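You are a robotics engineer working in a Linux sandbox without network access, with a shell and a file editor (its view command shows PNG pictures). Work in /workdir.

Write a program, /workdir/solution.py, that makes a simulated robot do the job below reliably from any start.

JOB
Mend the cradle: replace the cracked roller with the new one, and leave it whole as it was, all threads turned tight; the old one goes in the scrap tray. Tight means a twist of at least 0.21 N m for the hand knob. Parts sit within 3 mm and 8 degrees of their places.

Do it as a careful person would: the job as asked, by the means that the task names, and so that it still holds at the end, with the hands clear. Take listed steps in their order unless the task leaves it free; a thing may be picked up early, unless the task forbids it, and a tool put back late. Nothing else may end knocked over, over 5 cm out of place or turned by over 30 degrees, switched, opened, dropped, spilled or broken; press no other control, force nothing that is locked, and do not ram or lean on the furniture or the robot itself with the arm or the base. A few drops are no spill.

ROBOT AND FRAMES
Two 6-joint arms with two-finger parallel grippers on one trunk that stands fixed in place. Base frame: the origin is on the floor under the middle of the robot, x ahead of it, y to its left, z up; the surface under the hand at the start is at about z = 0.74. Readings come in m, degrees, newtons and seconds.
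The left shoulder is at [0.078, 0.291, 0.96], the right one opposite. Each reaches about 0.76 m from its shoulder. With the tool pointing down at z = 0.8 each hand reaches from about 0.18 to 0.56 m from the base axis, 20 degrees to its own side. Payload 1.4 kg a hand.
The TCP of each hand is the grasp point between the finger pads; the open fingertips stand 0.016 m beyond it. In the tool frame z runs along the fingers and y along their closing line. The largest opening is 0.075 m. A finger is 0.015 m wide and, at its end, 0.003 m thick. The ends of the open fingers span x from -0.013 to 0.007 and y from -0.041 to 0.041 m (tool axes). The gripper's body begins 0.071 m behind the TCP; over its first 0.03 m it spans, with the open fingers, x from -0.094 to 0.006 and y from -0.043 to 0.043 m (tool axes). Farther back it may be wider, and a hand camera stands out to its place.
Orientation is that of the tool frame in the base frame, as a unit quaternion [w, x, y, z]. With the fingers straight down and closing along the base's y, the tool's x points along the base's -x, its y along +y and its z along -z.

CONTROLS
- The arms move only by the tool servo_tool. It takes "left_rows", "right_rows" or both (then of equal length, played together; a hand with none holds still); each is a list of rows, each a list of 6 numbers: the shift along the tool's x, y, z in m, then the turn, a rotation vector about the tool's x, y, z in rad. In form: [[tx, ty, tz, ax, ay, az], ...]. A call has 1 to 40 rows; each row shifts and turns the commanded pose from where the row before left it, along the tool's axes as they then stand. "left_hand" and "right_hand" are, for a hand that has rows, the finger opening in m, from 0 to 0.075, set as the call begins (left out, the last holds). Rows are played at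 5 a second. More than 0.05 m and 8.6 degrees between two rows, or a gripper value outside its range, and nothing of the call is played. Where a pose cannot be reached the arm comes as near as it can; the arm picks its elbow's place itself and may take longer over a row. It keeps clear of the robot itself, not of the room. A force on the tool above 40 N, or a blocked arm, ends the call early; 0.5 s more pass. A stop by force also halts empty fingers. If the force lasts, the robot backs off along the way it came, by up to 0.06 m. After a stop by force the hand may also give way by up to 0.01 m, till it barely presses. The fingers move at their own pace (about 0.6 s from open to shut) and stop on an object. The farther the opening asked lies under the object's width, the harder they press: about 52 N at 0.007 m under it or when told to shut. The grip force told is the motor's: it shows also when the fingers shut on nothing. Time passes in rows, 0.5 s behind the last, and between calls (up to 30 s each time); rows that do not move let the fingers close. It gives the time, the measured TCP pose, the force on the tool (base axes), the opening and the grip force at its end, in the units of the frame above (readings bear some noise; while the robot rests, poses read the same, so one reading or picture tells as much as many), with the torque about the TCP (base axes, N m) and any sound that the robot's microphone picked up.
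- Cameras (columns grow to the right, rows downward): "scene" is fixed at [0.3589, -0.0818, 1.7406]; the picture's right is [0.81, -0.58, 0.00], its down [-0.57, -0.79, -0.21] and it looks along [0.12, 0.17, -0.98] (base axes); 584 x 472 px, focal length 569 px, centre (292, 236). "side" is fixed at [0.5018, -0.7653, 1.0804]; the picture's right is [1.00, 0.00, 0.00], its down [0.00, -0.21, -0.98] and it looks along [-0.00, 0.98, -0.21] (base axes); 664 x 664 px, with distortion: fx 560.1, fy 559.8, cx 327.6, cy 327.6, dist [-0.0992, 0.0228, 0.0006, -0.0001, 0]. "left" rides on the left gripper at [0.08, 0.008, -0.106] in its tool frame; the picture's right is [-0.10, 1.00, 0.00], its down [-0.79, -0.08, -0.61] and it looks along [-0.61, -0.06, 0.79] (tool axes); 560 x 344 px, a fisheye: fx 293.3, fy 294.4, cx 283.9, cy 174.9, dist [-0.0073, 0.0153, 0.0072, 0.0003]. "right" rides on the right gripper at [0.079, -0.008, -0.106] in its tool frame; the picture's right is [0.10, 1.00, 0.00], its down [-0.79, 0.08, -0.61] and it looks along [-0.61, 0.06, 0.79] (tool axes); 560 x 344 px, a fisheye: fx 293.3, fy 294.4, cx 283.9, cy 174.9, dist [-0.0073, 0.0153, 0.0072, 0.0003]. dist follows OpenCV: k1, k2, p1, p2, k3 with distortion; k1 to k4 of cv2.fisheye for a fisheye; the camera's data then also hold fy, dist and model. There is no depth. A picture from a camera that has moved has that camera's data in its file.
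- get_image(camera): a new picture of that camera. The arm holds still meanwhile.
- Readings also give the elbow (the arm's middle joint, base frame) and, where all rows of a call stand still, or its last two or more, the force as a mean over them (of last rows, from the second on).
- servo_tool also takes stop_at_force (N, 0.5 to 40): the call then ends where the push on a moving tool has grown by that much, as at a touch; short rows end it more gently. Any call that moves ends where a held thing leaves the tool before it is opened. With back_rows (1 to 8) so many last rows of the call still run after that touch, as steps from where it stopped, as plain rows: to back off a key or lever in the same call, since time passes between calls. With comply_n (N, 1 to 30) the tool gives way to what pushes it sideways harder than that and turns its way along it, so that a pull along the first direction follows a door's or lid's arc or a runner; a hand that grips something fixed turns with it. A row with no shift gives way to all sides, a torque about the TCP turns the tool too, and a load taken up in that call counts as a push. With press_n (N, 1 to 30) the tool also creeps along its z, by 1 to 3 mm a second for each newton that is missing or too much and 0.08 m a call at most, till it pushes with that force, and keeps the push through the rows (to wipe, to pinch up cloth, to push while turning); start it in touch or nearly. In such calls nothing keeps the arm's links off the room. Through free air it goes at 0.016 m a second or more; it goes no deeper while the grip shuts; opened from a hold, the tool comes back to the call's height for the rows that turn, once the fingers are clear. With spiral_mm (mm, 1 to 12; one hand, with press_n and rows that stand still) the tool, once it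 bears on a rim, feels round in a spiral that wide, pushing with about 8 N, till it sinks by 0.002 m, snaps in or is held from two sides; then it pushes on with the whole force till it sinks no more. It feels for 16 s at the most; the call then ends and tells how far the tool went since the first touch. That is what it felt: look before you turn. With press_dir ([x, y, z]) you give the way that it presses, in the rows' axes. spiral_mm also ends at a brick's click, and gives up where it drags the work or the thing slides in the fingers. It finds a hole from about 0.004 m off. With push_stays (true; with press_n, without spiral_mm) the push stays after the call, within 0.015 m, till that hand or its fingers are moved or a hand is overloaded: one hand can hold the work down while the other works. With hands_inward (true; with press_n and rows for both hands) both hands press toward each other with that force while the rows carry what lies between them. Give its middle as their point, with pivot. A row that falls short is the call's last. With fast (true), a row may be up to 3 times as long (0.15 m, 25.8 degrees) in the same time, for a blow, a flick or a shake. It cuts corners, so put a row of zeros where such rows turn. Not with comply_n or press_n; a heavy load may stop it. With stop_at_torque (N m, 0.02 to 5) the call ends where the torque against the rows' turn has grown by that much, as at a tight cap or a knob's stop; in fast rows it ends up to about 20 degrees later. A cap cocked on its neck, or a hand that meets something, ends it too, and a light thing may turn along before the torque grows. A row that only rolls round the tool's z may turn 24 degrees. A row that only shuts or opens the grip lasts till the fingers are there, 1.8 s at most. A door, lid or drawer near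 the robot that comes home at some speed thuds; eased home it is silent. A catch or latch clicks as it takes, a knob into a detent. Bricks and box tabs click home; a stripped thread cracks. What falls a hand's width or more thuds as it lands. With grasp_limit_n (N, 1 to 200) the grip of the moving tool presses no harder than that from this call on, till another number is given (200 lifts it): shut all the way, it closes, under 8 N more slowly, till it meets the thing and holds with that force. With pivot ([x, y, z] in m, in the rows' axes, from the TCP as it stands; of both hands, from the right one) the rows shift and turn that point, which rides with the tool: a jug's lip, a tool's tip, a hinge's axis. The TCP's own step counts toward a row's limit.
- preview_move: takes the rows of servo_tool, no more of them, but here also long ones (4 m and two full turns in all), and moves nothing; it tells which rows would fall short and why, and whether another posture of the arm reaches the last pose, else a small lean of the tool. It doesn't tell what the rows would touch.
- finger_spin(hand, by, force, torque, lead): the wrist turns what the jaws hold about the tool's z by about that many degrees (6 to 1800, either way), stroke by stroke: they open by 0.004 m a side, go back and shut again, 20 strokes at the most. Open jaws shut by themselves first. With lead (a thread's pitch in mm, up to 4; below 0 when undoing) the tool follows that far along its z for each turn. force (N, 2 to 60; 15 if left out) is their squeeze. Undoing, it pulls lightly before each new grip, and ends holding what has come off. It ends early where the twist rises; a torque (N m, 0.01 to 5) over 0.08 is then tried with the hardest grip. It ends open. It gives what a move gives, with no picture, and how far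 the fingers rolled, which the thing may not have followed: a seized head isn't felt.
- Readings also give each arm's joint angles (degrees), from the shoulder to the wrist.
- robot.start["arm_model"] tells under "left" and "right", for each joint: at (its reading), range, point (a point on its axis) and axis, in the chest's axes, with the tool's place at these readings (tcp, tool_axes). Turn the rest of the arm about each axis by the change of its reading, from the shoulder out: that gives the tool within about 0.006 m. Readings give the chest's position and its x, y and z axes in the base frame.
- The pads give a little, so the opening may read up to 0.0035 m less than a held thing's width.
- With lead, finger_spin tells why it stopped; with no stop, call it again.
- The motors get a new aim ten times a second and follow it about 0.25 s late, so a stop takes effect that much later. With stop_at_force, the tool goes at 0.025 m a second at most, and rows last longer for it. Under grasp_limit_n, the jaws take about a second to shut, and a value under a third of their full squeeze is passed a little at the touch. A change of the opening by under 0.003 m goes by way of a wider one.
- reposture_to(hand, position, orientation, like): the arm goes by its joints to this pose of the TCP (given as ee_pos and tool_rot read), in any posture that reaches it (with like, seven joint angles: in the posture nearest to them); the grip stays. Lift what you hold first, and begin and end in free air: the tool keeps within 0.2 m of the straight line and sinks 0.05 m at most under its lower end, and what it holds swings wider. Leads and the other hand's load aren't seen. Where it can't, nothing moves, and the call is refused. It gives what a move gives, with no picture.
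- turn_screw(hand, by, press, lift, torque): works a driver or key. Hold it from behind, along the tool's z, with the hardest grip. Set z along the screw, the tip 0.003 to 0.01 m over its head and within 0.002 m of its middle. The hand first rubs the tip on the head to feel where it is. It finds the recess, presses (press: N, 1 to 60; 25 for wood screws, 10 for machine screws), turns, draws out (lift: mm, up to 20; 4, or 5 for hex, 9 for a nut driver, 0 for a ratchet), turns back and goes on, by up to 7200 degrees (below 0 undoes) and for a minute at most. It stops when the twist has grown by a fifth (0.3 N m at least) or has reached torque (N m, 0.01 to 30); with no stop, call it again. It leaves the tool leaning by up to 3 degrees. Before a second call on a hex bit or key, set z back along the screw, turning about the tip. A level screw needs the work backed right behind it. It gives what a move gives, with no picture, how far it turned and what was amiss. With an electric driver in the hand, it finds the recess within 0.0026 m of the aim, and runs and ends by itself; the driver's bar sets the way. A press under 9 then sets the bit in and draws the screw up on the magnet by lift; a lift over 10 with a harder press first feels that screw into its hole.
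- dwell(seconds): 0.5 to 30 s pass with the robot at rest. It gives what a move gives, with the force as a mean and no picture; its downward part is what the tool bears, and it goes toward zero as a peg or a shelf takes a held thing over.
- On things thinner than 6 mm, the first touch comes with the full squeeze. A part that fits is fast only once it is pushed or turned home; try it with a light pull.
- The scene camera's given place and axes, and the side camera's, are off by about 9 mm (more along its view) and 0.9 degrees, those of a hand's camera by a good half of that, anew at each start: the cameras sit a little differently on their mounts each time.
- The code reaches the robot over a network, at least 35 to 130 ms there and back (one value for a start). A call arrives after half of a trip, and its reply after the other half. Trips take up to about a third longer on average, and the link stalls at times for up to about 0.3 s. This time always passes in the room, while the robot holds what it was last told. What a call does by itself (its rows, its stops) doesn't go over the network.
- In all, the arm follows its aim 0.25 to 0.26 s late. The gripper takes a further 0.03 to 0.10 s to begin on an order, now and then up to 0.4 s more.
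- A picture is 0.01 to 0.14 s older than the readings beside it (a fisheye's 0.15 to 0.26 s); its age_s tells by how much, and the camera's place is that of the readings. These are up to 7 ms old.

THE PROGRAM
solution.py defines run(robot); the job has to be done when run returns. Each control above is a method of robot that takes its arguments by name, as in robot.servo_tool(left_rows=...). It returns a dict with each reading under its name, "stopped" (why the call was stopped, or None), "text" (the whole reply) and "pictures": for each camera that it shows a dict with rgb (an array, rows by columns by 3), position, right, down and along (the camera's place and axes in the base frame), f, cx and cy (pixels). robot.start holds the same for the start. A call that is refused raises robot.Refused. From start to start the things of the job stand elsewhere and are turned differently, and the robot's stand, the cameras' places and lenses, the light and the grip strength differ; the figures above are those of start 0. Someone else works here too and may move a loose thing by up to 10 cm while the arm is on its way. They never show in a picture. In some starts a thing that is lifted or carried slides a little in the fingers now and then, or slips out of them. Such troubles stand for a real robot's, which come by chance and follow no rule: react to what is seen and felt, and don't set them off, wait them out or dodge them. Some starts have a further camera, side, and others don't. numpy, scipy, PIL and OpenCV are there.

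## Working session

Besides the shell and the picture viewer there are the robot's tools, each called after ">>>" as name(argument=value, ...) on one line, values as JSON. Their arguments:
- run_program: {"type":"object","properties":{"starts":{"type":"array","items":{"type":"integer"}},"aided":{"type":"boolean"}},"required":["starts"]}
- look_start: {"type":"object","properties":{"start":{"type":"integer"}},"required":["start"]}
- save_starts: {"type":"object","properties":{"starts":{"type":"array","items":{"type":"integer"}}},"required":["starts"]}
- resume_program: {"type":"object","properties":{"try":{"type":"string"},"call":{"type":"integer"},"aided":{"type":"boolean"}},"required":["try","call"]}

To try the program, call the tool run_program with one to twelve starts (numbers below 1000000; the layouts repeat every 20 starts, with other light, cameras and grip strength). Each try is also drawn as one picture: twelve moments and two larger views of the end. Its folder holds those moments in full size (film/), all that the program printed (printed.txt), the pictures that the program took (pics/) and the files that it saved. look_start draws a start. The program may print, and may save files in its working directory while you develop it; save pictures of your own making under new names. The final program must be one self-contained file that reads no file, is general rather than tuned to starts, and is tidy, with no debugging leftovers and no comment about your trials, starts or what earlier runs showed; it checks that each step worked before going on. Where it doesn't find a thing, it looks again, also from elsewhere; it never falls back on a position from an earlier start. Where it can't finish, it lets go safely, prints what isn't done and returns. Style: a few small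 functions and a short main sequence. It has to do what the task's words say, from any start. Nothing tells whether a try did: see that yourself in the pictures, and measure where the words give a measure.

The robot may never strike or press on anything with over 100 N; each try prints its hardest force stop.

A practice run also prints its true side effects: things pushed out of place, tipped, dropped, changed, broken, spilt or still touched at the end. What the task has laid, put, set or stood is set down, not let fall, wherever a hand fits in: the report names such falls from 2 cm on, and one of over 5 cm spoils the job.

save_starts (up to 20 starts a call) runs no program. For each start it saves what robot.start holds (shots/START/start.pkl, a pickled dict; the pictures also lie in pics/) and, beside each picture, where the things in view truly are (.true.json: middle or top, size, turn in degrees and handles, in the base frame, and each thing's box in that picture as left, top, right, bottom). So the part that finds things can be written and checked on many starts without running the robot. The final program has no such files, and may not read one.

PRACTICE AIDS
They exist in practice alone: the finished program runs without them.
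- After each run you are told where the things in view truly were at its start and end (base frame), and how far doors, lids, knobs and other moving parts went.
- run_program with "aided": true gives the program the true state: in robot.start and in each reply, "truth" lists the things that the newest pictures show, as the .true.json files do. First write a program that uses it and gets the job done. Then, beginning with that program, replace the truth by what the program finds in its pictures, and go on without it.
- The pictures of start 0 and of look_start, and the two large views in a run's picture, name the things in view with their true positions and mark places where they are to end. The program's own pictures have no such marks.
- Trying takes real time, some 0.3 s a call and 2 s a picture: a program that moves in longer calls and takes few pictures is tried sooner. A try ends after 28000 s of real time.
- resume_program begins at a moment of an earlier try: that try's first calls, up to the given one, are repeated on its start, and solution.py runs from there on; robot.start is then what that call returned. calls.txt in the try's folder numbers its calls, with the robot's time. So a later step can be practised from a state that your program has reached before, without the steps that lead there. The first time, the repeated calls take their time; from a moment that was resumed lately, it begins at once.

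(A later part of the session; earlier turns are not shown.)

```bash
cd /workdir/dev; wc -l head.py geo.py chain.py arm.py shapes.py fitting.py things.py top.py eye.py bench.py plans.py moves.py knobs.py job.py rec.py; cat head.py geo.py chain.py arm.py
```

```text
    9 head.py
   48 geo.py
   61 chain.py
  154 arm.py
  119 shapes.py
  160 fitting.py
  122 things.py
   90 top.py
   63 eye.py
  104 bench.py
   86 plans.py
  227 moves.py
   99 knobs.py
  130 job.py
   66 rec.py
 1538 total
from dataclasses import dataclass, field, replace
from itertools import accumulate, product

import cv2
import numpy as np
from scipy import ndimage, optimize
from scipy.spatial.transform import Rotation

UP = np.array([0.0, 0.0, 1.0])

# ------------------------------------------------------------------ poses

def pose(xyz=(0, 0, 0), turn=(0, 0, 0)):
    """4x4 pose from a place and a rotation vector."""
    T = np.eye(4)
    T[:3, :3] = cv2.Rodrigues(np.array(turn, float))[0]
    T[:3, 3] = xyz
    return T


def shift(x=0.0, y=0.0, z=0.0):
    return pose((x, y, z))


def yawed(degrees):
    return pose(turn=(0, 0, np.radians(degrees)))


def pointing(towards, tilt=0.0, lean=0.0):
    """A tool that points down, tilted about its closing line towards a heading and leant sideways (degrees)."""
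    return yawed(towards) @ pose(turn=np.radians([lean, -tilt, 0])) @ np.diag([-1.0, 1, -1, 1])


def inverse(T):
    return np.linalg.inv(T)


def rotvec(T):
    return Rotation.from_matrix(T[..., :3, :3].reshape(-1, 3, 3)).as_rotvec().reshape(T.shape[:-2] + (3,))


def apply(T, points):
    return np.asarray(points) @ np.swapaxes(T[..., :3, :3], -1, -2) + (T[:3, 3] if T.ndim == 2 else T[..., None, :3, 3])


def heading(vector):
    return np.degrees(np.arctan2(vector[..., 1], vector[..., 0]))


def unit(v):
    return v / np.maximum(np.linalg.norm(v, axis=-1, keepdims=True), 1e-12)


def upright(T, z):
    """T stood level at the height z."""
    return shift(*T[:2, 3], z) @ yawed(heading(T[:, 1]) - 90)


# ------------------------------------------------------------------ kinematics

JOINTS = [0, 1, 3, 4, 5, 6]


class Chain:
    """An arm's kinematics, for one posture or many at once."""

    def __init__(self, start, side):
        model, chest = start["arm_model"][side], np.array(start["chest position"])
        self.rest, self.limits = np.radians(model["at"])[JOINTS], np.radians(model["range"])[JOINTS].T + [[0.07], [-0.07]]
        self.limits[0, 2] = np.radians(23)     # short of the straight elbow
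        self.axes, self.points = unit(np.array(model["axis"])[JOINTS]), np.array(model["point"])[JOINTS] + chest
        self.base, self.tool = np.eye(4), pose(model["tcp"] + chest, rotvec(np.array(model["tool_axes"]).T))
        self.twists = np.zeros((6, 4, 4))
        self.twists[:, :3, :3] = np.cross(np.eye(3), self.axes[:, None])
        self.twists[:, :3, 3] = np.cross(self.points, self.axes)

    def links(self, q):
        """The motion of each link from where it is in the model's posture."""
        angle = (q - self.rest)[..., None, None]
        turns = np.eye(4) + np.sin(angle) * self.twists + (1 - np.cos(angle)) * (self.twists @ self.twists)
        return np.stack(list(accumulate(np.moveaxis(turns, -3, 0), np.matmul, initial=self.base))[1:], axis=-3)

    def forward(self, q):
        return self.links(q)[..., 5, :, :] @ self.tool

    def azimuth(self, T):
        return heading(T[..., :3, 3] - self.points[0])

    def linearise(self, T, q):
        """What the tool is short of the pose T, as a shift and a turn, and each joint's effect on the tool."""
        links = self.links(q)
        now = links[..., 5, :, :] @ self.tool
        axes, points = (np.einsum("...jab,jb->...ja", links[..., :3, :3], v) for v in (self.axes, self.points))
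        rates = np.concatenate([np.cross(axes, now[..., None, :3, 3] - points - links[..., :3, 3]), axes], axis=-1)
        return np.concatenate([(T - now)[..., :3, 3], rotvec(T @ inverse(now))], axis=-1), rates

    def step(self, T, q, damping):
        """The small change of the posture q that brings the tool nearer to the pose T."""
        miss, rates = (x * np.repeat([1, 0.2], 3) for x in self.linearise(T, q))
        return np.linalg.solve(rates @ rates.T + damping ** 2 * np.eye(6), rates @ miss)

    def solve(self, T, q=None, beyond=0.0):
        """The postures that come nearest to the tool poses T, and whether they reach them. Out of reach, the
        orientation gives way first."""
        if q is None:
            q = np.radians([0, 40, 80, 50, 90, 0] + np.multiply.outer(self.azimuth(T), np.eye(6)[0] * self.axes[0, 2]))
        low, high = self.limits + [[-beyond], [beyond]]
        weight = np.repeat([1, 0.05], 3)
        for _ in range(14):
            miss, rates = (x * weight for x in self.linearise(T, q))
            if abs(miss).max() < 1e-6:
                break
            for _ in range(2):
                step = np.linalg.solve(rates @ np.swapaxes(rates, -1, -2) + 2e-6 * np.eye(6), rates @ miss[..., None])[..., 0]
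                rates = rates * ~((q <= low) & (step < 0) | (q >= high) & (step > 0))[..., None]
            q = np.clip(q + step / np.maximum(1, abs(step).max(-1, keepdims=True) / 0.5), low, high)
        return q, abs(miss).max(-1) < 2e-4


# ------------------------------------------------------------------ moving a soft arm

BACKLASH = np.radians([0.22, 0.11, 0.06, 0.14, 0.15, 0.08])  # how far a moving joint trails its own reading
OPEN = 0.075


class Trouble(Exception):
    """A step did not go as it should."""


class Arm:
    """An arm whose joints trail their command and read a few degrees off. `told` is the arm as it reads and
    `true` the arm as its camera shows it to be; `aim` is the commanded posture and `q` the one that is read."""

    def __init__(self, robot, side):
        self.robot, self.side = robot, side
        self.told, self.true = Chain(robot.start, side), Chain(robot.start, side)
        self.read(robot.start)
        self.aim, self.offset, self.unladen = self.q, np.zeros(6), np.zeros(6)
        self.opening, self.parked = OPEN, False
        self.mount = inverse(View(robot.start["pictures"][side]).pose) @ self.reading

    def read(self, reply):
        w, x, y, z = reply[self.side + "_tool_rot"]
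        self.reading = pose(reply[self.side + "_ee_pos"], Rotation.from_quat([x, y, z, w]).as_rotvec())
        q = np.radians(reply[self.side + "_joint angles"])[JOINTS]
        self.q = q + self.told.step(self.reading, q, damping=0.25)
        self.width, self.twist = reply[self.side + "_gripper_width"], reply[self.side + "_wrist_torque"][2]

    @property
    def lead(self):
        """How far each joint's command has to be ahead to move it; the shoulder's grows with its load."""
        reach = np.linalg.norm((apply(self.reading, [-0.04, 0, -0.13]) - self.told.points[0])[:2])
        return np.radians([0.4, 0.4 + 2.9 * reach, 1.1, 1.3, 1.05, 1.0])

    @property
    def slack(self):
        return np.clip(self.aim - self.offset - self.q, -self.lead, self.lead)

    @property
    def posture(self):
        return self.q - BACKLASH * self.slack / self.lead

    @property
    def pose(self):
        return self.true.forward(self.posture)

    def rows(self, before, after, pace):
        for count in range(1, 400):
            poses = self.told.forward(np.linspace(before, after, count + 1))
            steps = inverse(poses[:-1]) @ poses[1:]
            rows = np.c_[steps[:, :3, 3], rotvec(steps)]
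            if (np.linalg.norm(rows.reshape(-1, 2, 3), axis=2) < [0.04, np.radians(pace)]).all():
                return rows.round(7).tolist()

    def play(self, aims, opening=None, pace=8.0, **options):
        """Command these postures in turn, at up to pace degrees a row."""
        aims = np.clip(aims, *(self.told.limits + [[-0.055], [0.055]]))
        rows = [row for before, aim in zip([self.aim, *aims], aims) for row in self.rows(before, aim, pace)]
        if opening is not None:
            self.opening = options[self.side + "_hand"] = opening
        if pace > 8.5:
            options["fast"] = True
        self.aim, self.parked = aims[-1], False
        for first in range(0, len(rows), 40):
            reply = self.robot.servo_tool(**{self.side + "_rows": rows[first:first + 40]}, **options)
            self.read(reply)
            if reply["stopped"] or "out of reach" in reply["text"]:
                self.hold()
                raise Trouble(f"the {self.side} arm {reply['stopped'] or 'fell short'}")

    def hold(self):
        """Command the posture that the arm is in, after a call that left the command somewhere else."""
        self.aim = np.clip(self.q + self.offset, *self.told.limits)
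        T = self.told.forward(self.aim)
        self.read(self.robot.reposture_to(hand=self.side, position=T[:3, 3].tolist(),
                                          orientation=np.roll(Rotation.from_matrix(T[:3, :3]).as_quat(), 1).tolist(),
                                          like=np.degrees(np.insert(self.aim, 2, 0)).tolist()))

    def follow(self, postures, **options):
        """Go through these postures with each joint's command ahead by its friction."""
        lead, slack, aims = self.lead, self.slack, [self.aim] * ("opening" in options)
        for index, (before, after) in enumerate(zip([self.posture, *postures], postures)):
            slack = np.clip(slack + 30 * (after - before), -lead, lead)
            aims += [posture + self.offset + slack * (1 + BACKLASH / lead) for posture in (before, after)[index > 0:]]
        self.play(aims, **options)

    def postures(self, poses, near=None):
        """The postures for a path of tool poses, each next to the one before."""
        return list(accumulate(poses, lambda q, T: self.true.solve(T, q, beyond=0.03)[0],
                               initial=self.q if near is None else near))[1:]

    def line(self, T, step=0.012):
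        """The postures on a straight line to the tool pose T."""
        start = self.pose
        way, turn = T[:3, 3] - start[:3, 3], rotvec(inverse(start) @ T)
        count = int(max(np.linalg.norm(way) / step, np.linalg.norm(turn) / 0.1)) + 1
        return self.postures([shift(*way * s) @ start @ pose(turn=turn * s) for s in np.arange(1, count + 1) / count])

    def dip(self, q, depth, turns=(0, 0, 0)):
        """The change of the posture q that takes the TCP straight down while joints 1, 3 and 6 turn as given."""
        rates, change = self.true.linearise(np.eye(4), q)[1][:, :3], np.zeros(6)
        change[[0, 2, 5]] = np.radians(turns)
        rest = rates[[1, 3, 4]]
        change[[1, 3, 4]] = np.linalg.solve(rest @ rest.T + 2e-4 * np.eye(3), rest @ (-depth * UP - change @ rates))
        return change

    def land(self, T, within=0.002, lever=0.02, tries=4, **options):
        """Come down to the tool pose T in free air, till points a lever away from the TCP are near enough. The
        joints always come in the same way, so what friction then leaves over is the same each time, and is learnt."""
        via = self.line(shift(z=0.006) @ T)
        goal = self.postures([T], via[-1])[0]
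        run_up = self.dip(goal, 0.006, (0.4, 0.4, 1.0))
        for _ in range(tries):
            self.follow([*via[:-1], *(goal - run_up * rest for rest in (1, 1, 0.5, 0.15, 0, 0))], **options)
            self.offset = np.clip(self.offset + 0.6 * self.true.step(T, self.posture, damping=0.02), -0.07, 0.07)
            if self.opening:
                self.unladen = self.offset
            miss = self.true.linearise(T, self.posture)[0] * [1, 1, 0.5, lever / 2, lever / 2, lever]
            say("      land", err(self.pose, T), "q3 %.0f" % np.degrees(self.q[2]))  #D
            if np.linalg.norm(miss) < within:
                return
            via, options = [], {}

    def settle(self, depth):
        """Go on down, by depth at most, till something bears the hand."""
        heights = [np.inf, self.pose[2, 3]]
        while len(heights) < 4 + depth / 0.005:
            step = self.dip(self.q, 0.0025)
            self.play([self.aim + step, self.aim + 2 * step])
            heights.append(self.pose[2, 3])
            if heights[-3] - heights[-1] < 0.003:
                break
        say("      sink", -np.diff(heights[1:]) * 1000)  #D

    def feel_for_hole(self):
        """Press straight down and feel round in a spiral till what the fingers hold sinks in."""
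        self.read(self.robot.servo_tool(**{self.side + "_rows": [[0] * 6] * 3}, press_n=6, spiral_mm=4,
                                        press_dir=(-self.pose[2, :3]).tolist()))
        say("      spiral", REC.last["stopped"], [x for x in REC.last["text"].split("\n") if ":" not in x[:26] or "spiral" in x or "touch" in x])  #D
        self.hold()

    def rise(self, height, step=0.006):
        self.follow(self.line(shift(z=height) @ self.pose, step))

    def grip(self, opening):
        self.play([self.aim] * 2, opening)

    def release(self, opening):
        """Stop pushing on, or bearing, what the fingers hold, and open them."""
        slack, self.offset = self.slack, self.unladen
        self.play([self.q + self.offset + 0.5 * slack])
        self.grip(opening)
```

```bash
cd /workdir/dev; cat shapes.py fitting.py things.py
```

```text
# ------------------------------------------------------------------ shapes
# A shape has a bounding box, tells which points it holds, and gives its outline as seen from an eye:
# points on it, with the outward direction square to the line of sight.

def rectangle(x, y):
    return np.array([[x, -y], [x, y], [-x, y], [-x, -y]])


def circle(radius, count=24):
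    angle = np.arange(count) * 2 * np.pi / count
    return np.c_[np.cos(angle), np.sin(angle)] * np.reshape(radius, (-1, 1))


def along_edges(corners, spacing):
    """Evenly spread points on a polyline, and its direction at each."""
    points, tangents = [], []
    for a, b in zip(corners[:-1], corners[1:]):
        count = int(np.ceil(np.linalg.norm(b - a) / spacing))
        points.append(a + np.outer((np.arange(count) + 0.5) / count, b - a))
        tangents.append(np.tile(unit(b - a), (count, 1)))
    return np.vstack(points), np.vstack(tangents)


def outward(points, tangents, away, eye):
    normal = unit(np.cross(tangents, points - eye))
    return normal * np.sign((normal * away).sum(1, keepdims=True))


class Prism:
    """An upright prism. Its rim runs anticlockwise, that of a hole in it clockwise."""

    def __init__(self, rims, low, high, spacing=0.003, top_only=False):
        flat = np.vstack(rims)
        self.box = np.array([[*flat.min(0), low], [*flat.max(0), high]])
        self.mask = np.zeros(np.ptp(flat, axis=0).__mul__(2000).astype(int)[::-1] + 2, np.uint8)
        cv2.fillPoly(self.mask, [np.round((rim - flat.min(0)) * 2000).astype(np.int32) for rim in rims], 1)
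        edges = [along_edges(np.pad(np.vstack([rim, rim[:1]]), ((0, 0), (0, 1))), spacing) for rim in rims]
        self.points, self.tangents = (np.vstack(x) for x in zip(*edges))
        self.top_only = top_only

    def holds(self, points):
        i = np.round((points[..., :2] - self.box[0, :2]) * 2000).astype(int)
        return self.mask[i[..., 1].clip(0, self.mask.shape[0] - 1), i[..., 0].clip(0, self.mask.shape[1] - 1)] > 0

    def outline(self, eye):
        side = np.cross(self.tangents, UP)
        facing = ((eye - self.points) * side).sum(1) > 0
        found = []
        for z, cap in ((self.box[1, 2], 1), (self.box[0, 2], -1)):
            on_rim = facing != (cap * (eye[2] - z) > 0)
            if self.top_only:
                on_rim = np.full(len(side), cap > 0)
            points = self.points[on_rim] + z * UP
            away = side[on_rim] + (0 if self.top_only else cap * UP)
            found.append((points, outward(points, self.tangents[on_rim], away, eye)))
        return tuple(np.vstack(x) for x in zip(*found))


class Spool:
    """A roller's waisted body, about the y axis."""
    half, end, waist = 0.0578, 0.0235, 0.0137
    box = np.array([[-end, -half, -end], [end, half, end]])

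    def radius(self, y):
        u = (y / self.half) ** 2
        return self.waist + (self.end - self.waist) * u + u * (1 - u) * (0.0076 + 0.0026 * u)

    def slope(self, y):
        return (self.radius(y + 1e-5) - self.radius(y - 1e-5)) / 2e-5

    def holds(self, points):
        return np.hypot(points[..., 0], points[..., 2]) < self.radius(points[..., 1])

    def outline(self, eye):
        y = np.tile(np.linspace(-0.96, 0.96, 30) * self.half, 2)
        graze = (self.radius(y) + self.slope(y) * (eye[1] - y)) / np.hypot(eye[0], eye[2])
        angle = np.arctan2(eye[2], eye[0]) + np.repeat([1, -1], 30) * np.arccos(graze.clip(-1, 1))
        flank = np.c_[self.radius(y) * np.cos(angle), y, self.radius(y) * np.sin(angle)]
        found = [(flank[abs(graze) < 1], unit(np.c_[np.cos(angle), -self.slope(y), np.sin(angle)])[abs(graze) < 1])]
        spokes = np.insert(circle(1, 40), 1, 0, axis=1)
        for cap in (-1, 1):
            rim = spokes * self.end + [0, cap * self.half, 0]
            side = spokes - [0, self.slope(cap * self.half), 0]
            on_rim = (((eye - rim) * side).sum(1) > 0) != (cap * eye[1] > self.half)
            normals = outward(rim, np.cross(spokes, [0, 1, 0]), side + [0, 2 * cap, 0], eye)
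            found.append((rim[on_rim], normals[on_rim]))
        return tuple(np.vstack(x) for x in zip(*found))


class Finger:
    """The finger on the tool's +y (side 1) or -y side (-1); its pad lies in the plane y = 0."""
    EDGE = np.array([[-38.2, 0, -30], [-22.7, 0, -5], [-6.2, 0, 16], [5.5, 0, 16], [5.5, 2.75, 16],
                     [8.2, 5.96, -14.3], [9.3, 15.3, -40]]) / 1000

    def __init__(self, side):
        self.side = side
        self.box = np.sort([[-0.09, -0.002 * side, -0.07], [0.011, 0.034 * side, 0.018]], axis=0)

    def holds(self, points):
        x, y, z = np.moveaxis(points, -1, 0)
        return (x > 0.72 * z - 0.022) & (y * self.side < np.interp(z, [-0.06, -0.014, 0.016], [0.028, 0.008, 0.005]))

    def outline(self, eye):
        points, tangents = along_edges(self.EDGE * [1, self.side, 1], 0.0025)
        return points, unit(np.cross(tangents, points - eye)) * self.side


def hides(shape, points, eye):
    """Which of the points the shape hides from the eye."""
    ray = eye - points
    ray = np.where(abs(ray) < 1e-9, 1e-9, ray)
    walls = (shape.box[:, None] - points) / ray
    enter, leave = walls.min(0).max(1).clip(0, None), walls.max(0).min(1).clip(None, 1)
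    hidden = enter < leave
    steps = enter[hidden, None] + np.outer((leave - enter)[hidden], np.linspace(0.02, 0.98, 24))
    hidden[hidden] = shape.holds(points[hidden, None] + steps[..., None] * ray[hidden, None]).any(1)
    return hidden


# ------------------------------------------------------------------ pictures and outline fitting

@dataclass
class Part:
    """A shape at its place in a model. paint names the channel in which it stands out (None: it only hides
    others); play is how far it may lie from that place (m, m, m, degrees, degrees, degrees). A part that is
    not solid hides nothing."""
    shape: object
    at: np.ndarray
    paint: str = None
    play: tuple = (0, 0, 0, 0, 0, 0)
    solid: bool = True


def placed(T, parts, **changes):
    return [replace(part, at=T @ part.at, **changes) for part in parts]


class View:
    """A picture: its lens, the camera's pose, white-balanced channels and the parts that stand in the way."""

    def __init__(self, picture):
        self.pose, self.hiding = shift(*picture["position"]), []
        self.pose[:3, :3] = Rotation.from_matrix(np.c_[picture["right"], picture["down"], picture["along"]]).as_matrix()
        self.focal = np.array([picture["f"], picture.get("fy", picture["f"])])
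        self.centre = np.array([picture["cx"], picture["cy"]])
        self.fisheye = np.r_[picture["dist"][::-1], 1] if picture.get("model") == "fisheye" else None
        self.rgb = cv2.GaussianBlur(picture["rgb"].astype(np.float32), (0, 0), 0.8)
        value = self.rgb.max(2)
        pale = (value >= np.percentile(value, 55)) & (np.ptp(self.rgb, axis=2) < 0.25 * value)
        self.rgb /= np.median(self.rgb[pale], axis=0) if pale.sum() > 1000 else np.percentile(value, 80)
        r, g, b = np.moveaxis(self.rgb, -1, 0)
        self.channels = {"dark": -self.rgb.max(2), "light": self.rgb.min(2), "any": self.rgb.mean(2),
                         "green": 2 * g - r - b, "brown": 2 * np.minimum(r - g, g - b), "red": 2 * r - g - b}

    def mask(self, paint):
        """Which pixels have this paint; "any" stands for those on an edge."""
        r, g, b = np.moveaxis(self.rgb / (self.rgb.max(2, keepdims=True) + 0.05), -1, 0)
        if paint == "any":
            slopes = np.gradient(np.log(cv2.GaussianBlur(self.rgb, (0, 0), 0.8) + 0.1), axis=(0, 1))
            return np.hypot(*slopes).max(2) > 0.016
        reddish = g - b < 0.35 * (r - g)
        return {"green": g - np.maximum(r, b) > 0.15, "red": (r - g > 0.18) & reddish,
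                "brown": (r - b > 0.17) & (r - g > 0.09) & ~reddish, "dark": self.rgb.max(2) < 0.5}[paint]

    def pixels(self, points):
        """Pixel of each point of the camera's frame."""
        off = np.linalg.norm(points[..., :2], axis=-1, keepdims=True) + 1e-12
        angle = np.arctan2(off, points[..., 2:]).clip(0, 1.45)
        spread = np.tan(angle) if self.fisheye is None else angle * np.polyval(self.fisheye, angle ** 2)
        return points[..., :2] / off * spread * self.focal + self.centre

    def sample(self, image, points):
        """The image's values at a 2D array of points of the camera's frame; NaN outside the picture."""
        uv = self.pixels(points).astype(np.float32)
        return cv2.remap(image, uv, None, cv2.INTER_LINEAR, borderValue=(np.nan,) * 4)

    def edges(self, paint, points, normals, reach):
        """How many pixels outward of each outline point an edge lies, and how much it counts (0 to 1)."""
        steps = np.arange(-reach - 1.5, reach + 1.6, 0.5)
        pixel = np.linalg.norm(points, axis=1) / self.focal[0]
        profile = self.sample(self.channels[paint], points[:, None] + normals[:, None] * np.outer(pixel, steps)[..., None])
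        drop = np.nan_to_num(profile[:, :-2] - profile[:, 2:])
        drop = 3 * abs(drop) if paint == "any" else drop
        best = np.argmax((drop * np.exp(-0.5 * (steps[1:-1] / reach) ** 2))[:, 1:-1], axis=1) + 1
        a, b, c = (drop[np.arange(len(points)), best + i] for i in (-1, 0, 1))
        fine = np.clip(0.5 * (a - c) / np.minimum(a - 2 * b + c, -1e-6), -1, 1)
        return steps[best + 1] + 0.5 * fine, np.clip((b - 0.015) / 0.06, 0, 1)


def visible_outline(view, part, others):
    """The outline points of a part (camera frame) that are in the picture and hidden by nothing."""
    points, normals = part.shape.outline(inverse(part.at)[:3, 3])
    points, normals = apply(part.at, points), normals @ part.at[:3, :3].T
    uv = view.pixels(points)
    seen = (uv > 4).all(1) & (uv < np.array(view.rgb.shape[1::-1]) - 5).all(1)
    points, normals = points[seen], normals[seen]
    seen = np.ones(len(points), bool)
    for other in others:
        back = inverse(other.at)
        for side in () if not other.solid else (1,) if other is part else (1, -1):
            probe = points + side * 0.0012 * normals - 0.003 * unit(points)
            seen &= ~hides(other.shape, apply(back, probe), back[:3, 3])
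    return points[seen], normals[seen]


def coarse_turn(view, parts, hiding, span):
    """The turn of the camera, up to span pixels, that best lays the parts' outlines on their colours."""
    grid = np.mgrid[-span:span + 1:3, -span:span + 1:3].reshape(2, -1).T
    score = -0.002 * np.linalg.norm(grid, axis=1)
    for part in parts:
        if part.paint not in (None, "any"):
            points, normals = visible_outline(view, part, parts + hiding)
            across = normals * np.linalg.norm(points, axis=1, keepdims=True) * 3 / view.focal[0]
            if len(points):
                inner, outer = (cv2.remap(view.channels[part.paint], (view.pixels(points + s * across) + grid[:, None])
                                          .astype(np.float32), None, cv2.INTER_LINEAR, borderValue=np.nan) for s in (-1, 1))
                score += np.nan_to_num(inner - outer).clip(-0.25, 0.25).sum(1)
    du, dv = grid[np.argmax(score)] / view.focal
    return pose(turn=(-dv, du, 0))


def twist_rows(T, points, normals):
    """How the outline moves outward for a small shift and turn along the axes of T."""
    return np.c_[normals @ T[:3, :3], np.cross(points - T[:3, 3], normals) @ T[:3, :3]]


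def as_radians(play):
    return np.r_[play[:3], np.radians(play[3:])]


@dataclass
class Fit:
    pose: np.ndarray    # of the model
    parts: list         # with their places in the model as found
    match: list         # for each part, the share of its visible outline that lies on an edge
    seen: list          # for each part, the number of visible outline points

    def share(self):
        return np.dot(self.match, self.seen) / max(sum(self.seen), 40)


def fit(view, expected, parts, doubt, span=0, reaches=(10, 7, 5, 3, 2, 2)):
    """Lay a model's outline on the picture's edges, about as far as doubt from its expected pose."""
    start, hiding = inverse(view.pose) @ expected, placed(inverse(view.pose), view.hiding)
    scale = np.concatenate([as_radians(doubt)] + [as_radians(part.play) for part in parts])
    x = np.zeros(len(scale))
    if span:
        moved = inverse(start) @ coarse_turn(view, placed(start, parts), hiding, span) @ start
        x[:6] = np.r_[moved[:3, 3], rotvec(moved)] / np.where(scale[:6] > 0, scale[:6], np.inf)

    def posed():
        twists = (x * scale).reshape(-1, 2, 3)
        return start @ pose(*twists[0]), [replace(p, at=p.at @ pose(*t)) for p, t in zip(parts, twists[1:])]

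    for reach in reaches:
        T, now = posed()
        in_camera = placed(T, now)
        rows, gaps, weights, match, seen = [np.zeros((0, len(x)))], [[]], [[]], [0.0] * len(parts), [0] * len(parts)
        for i, part in enumerate(in_camera):
            points, normals = visible_outline(view, part, in_camera + hiding) if part.paint else ((), ())
            if len(points):
                gap, weight = view.edges(part.paint, points, normals, reach)
                row = np.zeros((len(points), len(x)))
                row[:, :6] = twist_rows(T, points, normals)
                row[:, 6 * i + 6:6 * i + 12] = twist_rows(part.at, points, normals)
                rows.append(row * scale * view.focal[0] / np.linalg.norm(points, axis=1, keepdims=True))
                gaps.append(gap)
                weights.append(weight)
                match[i], seen[i] = np.mean((abs(gap) < 1.3) & (weight > 0.15)), len(points)
        rows, gaps, weights = np.vstack(rows), np.concatenate(gaps), np.concatenate(weights)
        step = np.zeros(len(x))
        for width in (reach, reach / 2, reach / 3, reach / 4):
            w = weights / (1 + ((gaps - rows @ step) / width) ** 2) ** 2 / (0.5 * reach) ** 2
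            step = np.linalg.solve(rows.T * w @ rows + np.eye(len(x)), rows.T * w @ gaps - x)
        x += step
    T, now = posed()
    return Fit(view.pose @ T, now, match, seen)


# ------------------------------------------------------------------ the things

TABLE = 0.74
AXLE, RIM, DECK, STUD = 0.0425, 0.052, 0.058, 0.071    # heights in the cradle: rollers, body, frame, studs
SLOTS, STUDS, TABS = (-0.056, 0.0, 0.056), (-0.102, 0.102), (-0.074, 0.074)
PITCH = 0.00125
ROLLS = (0, -15, 15, -30, 30, -42, 42, -54, 54)        # of the hand about a roller's axis
SPOOL, FINGERS = Spool(), (Finger(1), Finger(-1))
PALM = Prism([rectangle(0.06, 0.06) - [0.052, 0]], -0.2, -0.06)
LOBES = Prism([circle(0.0145 + 0.0013 * np.cos(np.arange(36) * np.pi / 3), 36)], 0.0055, 0.016, spacing=0.0015)
HUB = Prism([circle(0.0075, 12)], 0, 0.0055)
PLATE = Prism([rectangle(0.114, 0.08), rectangle(0.0858, 0.0613)[::-1]], 0, 0.006, top_only=True)
WINDOW = Prism([rectangle(0.0858, 0.0613)[::-1]], 0, 0.006, top_only=True)
TAB = Prism([rectangle(0.018, 0.012)], -0.004, 0.004)
WALLS = Prism([rectangle(0.112, 0.0798), rectangle(0.092, 0.0605)[::-1]], 0, RIM, top_only=True)
PIN = Prism([circle(0.004, 8)], RIM, STUD)
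TRAY = Prism([rectangle(0.055, 0.095)], 0.012, 0.035)
CARD = Prism([rectangle(0.24, 0.15) + [0, 0.15]], -0.15, 0)
SLAB = Prism([rectangle(0.16, 0.42)], -0.06, 0, spacing=0.01)
BODY = [Part(Prism([rectangle(0.165, 0.425)], 0.785, 0.9), np.eye(4))] + [     # what the robot keeps its hands out of
    Part(Prism([rectangle(0.065, 0.065)], 0.9, 1.0), shift(0.078, y)) for y in (-0.291, 0.291)]


@dataclass(eq=False)
class Thing:
    """A thing, and its pose `at` in the frame of its holder: the cradle, an arm or (None) the room."""
    name: str
    parts: list
    height: float               # of its origin, when it lies on the table
    doubt: tuple                # how far from its expected pose a hand's camera may find it
    grasps: np.ndarray = None   # tool poses in its frame, and how awkward each is
    awkward: object = 0.0
    opening: float = OPEN       # of the fingers round it, and on it
    width: tuple = None
    turns: np.ndarray = None    # the turns that leave it the same
    feet: tuple = None          # the points that go into the cradle, and their heights over their seats
    heights: tuple = None       # when it is clear of the cradle, just short of going in, and in
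    at: np.ndarray = None
    holder: object = None

    @property
    def pose(self):
        return self.at if self.holder is None else self.holder.pose @ self.at

    def pass_to(self, holder):
        self.at, self.holder = self.pose if holder is None else inverse(holder.pose) @ self.pose, holder


def fingers(width, paint=None):
    return [Part(finger, shift(y=finger.side * width / 2), paint, solid=not paint) for finger in FINGERS]


def pinch(height, towards, tilt):
    """The tool pose whose pads meet at this height over the origin."""
    return shift(z=height) @ pointing(towards, tilt) @ shift(0.001, 0, -0.008)


def knob_grasps(headings, tilts):
    return np.array([pinch(0.0135, towards, tilt) for tilt in tilts for towards in headings])


def rolled(degrees):
    return pose(turn=(0, np.radians(degrees), 0))


def roller(name, paint):
    ways = np.array(list(product(ROLLS, (0, -0.012, 0.012, -0.025, 0.025), (-90, 90), (0, -18, -9, 15, 25, 35, 45))))
    grasps = [shift(y=y) @ rolled(roll) @ pinch(0.003 if abs(roll) > 30 else -0.002, towards, tilt)
              for roll, y, towards, tilt in ways]
    turns = [yawed(end) @ rolled(roll) for end in (0, 180) for roll in range(-90, 91, 6)]
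    return Thing(name, [Part(SPOOL, np.eye(4), paint, (0.0003, 0.001, 0, 0, 0, 0.2))], SPOOL.end,
                 (0.012, 0.012, 0.006, 6, 0, 6), np.array(grasps), (ways[:, 0] / 40) ** 2 + (ways[:, 1] / 0.02) ** 2,
                 0.046, (0.022, 0.043), np.array(turns), ((0, -0.07, 0), (0, 0.07, 0)), (0.04, 0.019, 0.008))


def keeper_frame():
    grasps = [shift(y=y) @ pinch(0.0225, towards, tilt) for y in TABS for towards in (0, 180) for tilt in range(0, 41, 8)]
    parts = [Part(PLATE, np.eye(4), "any")] + [Part(TAB, pose((0, y, 0.018), (np.pi / 2, 0, 0)), "any") for y in TABS]
    return Thing("keeper frame", parts, 0, (0.006, 0.006, 0.002, 0.5, 0.5, 3), np.array(grasps), 0, 0.022,
                 (0.004, 0.011), np.eye(4)[None], [(x, 0, 0) for x in STUDS], (0.029, 0.025, 0.009))


def hand_knob():
    parts = [Part(LOBES, np.eye(4), "dark", (0, 0, 0, 0, 0, 20)), Part(HUB, np.eye(4), "dark")]
    return Thing("hand knob", parts, 0, (0.01, 0.01, 0.001, 0, 0, 0), knob_grasps(range(0, 360, 15), range(0, 46, 5)),
                 0, 0.05, (0.024, 0.034), np.array([yawed(angle) for angle in range(0, 360, 10)]),
                 ((0.01, 0, 0), (-0.01, 0, 0)), (0.021, 0.018, 0.0105))


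def scrap_tray():
    grasps = [shift(y=y) @ pinch(0.027, towards, tilt) for y in (-0.091, 0.091) for towards in (0, 180) for tilt in (0, 15)]
    return Thing("scrap tray", [Part(TRAY, np.eye(4), "red")], 0, (0.015, 0.015, 0.002, 0.5, 0.5, 6), np.array(grasps), 0, 0.035)


def hand_hull(width):
    """Points on the edges of the hand, its camera and the wrist, in the tool's frame."""
    lines = [[(0.01, 0, -0.11), (0.098, 0, -0.118), (0.098, 0, -0.095), (0.07, 0, -0.095)]]
    for side in (1, -1):
        inner, outer = side * width / 2, side * max(width / 2 + 0.032, 0.055)
        lines += [[(-0.065, inner, -0.056), (-0.007, inner, 0.016), (0.006, inner + side * 0.003, 0.016),
                   (0.008, inner + side * 0.006, -0.014), (0.01, inner + side * 0.032, -0.056), (0.01, outer, -0.1),
                   (0.035, side * 0.035, -0.12), (0.035, side * 0.035, -0.25)],
                  [(0.01, outer, -0.056), (-0.094, outer, -0.056), (-0.094, 0, -0.056), (-0.094, outer, -0.1),
                   (-0.06, side * 0.04, -0.25)],
                  [(0.098, side * 0.02, -0.095), (0.07, side * 0.02, -0.095)]]
    return np.vstack([p for line in lines for p in (line, along_edges(np.array(line), 0.025)[0])])


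def distance(parts, points):
    """How far each set of points stays from the boxes of the parts."""
    gap = np.full(points.shape[:-2], np.inf)
    for part in parts:
        local = apply(inverse(part.at), points)
        gap = np.minimum(gap, np.maximum(part.shape.box[0] - local, local - part.shape.box[1]).max(-1).min(-1))
    return gap


def corners(parts):
    """Points along the underside of these parts."""
    rims = [(part, np.array(list(product(*part.shape.box.T)))[[0, 2, 6, 4, 0]]) for part in parts]
    return np.vstack([apply(part.at, points) for part, rim in rims for points in (rim, along_edges(rim, 0.03)[0])])
```

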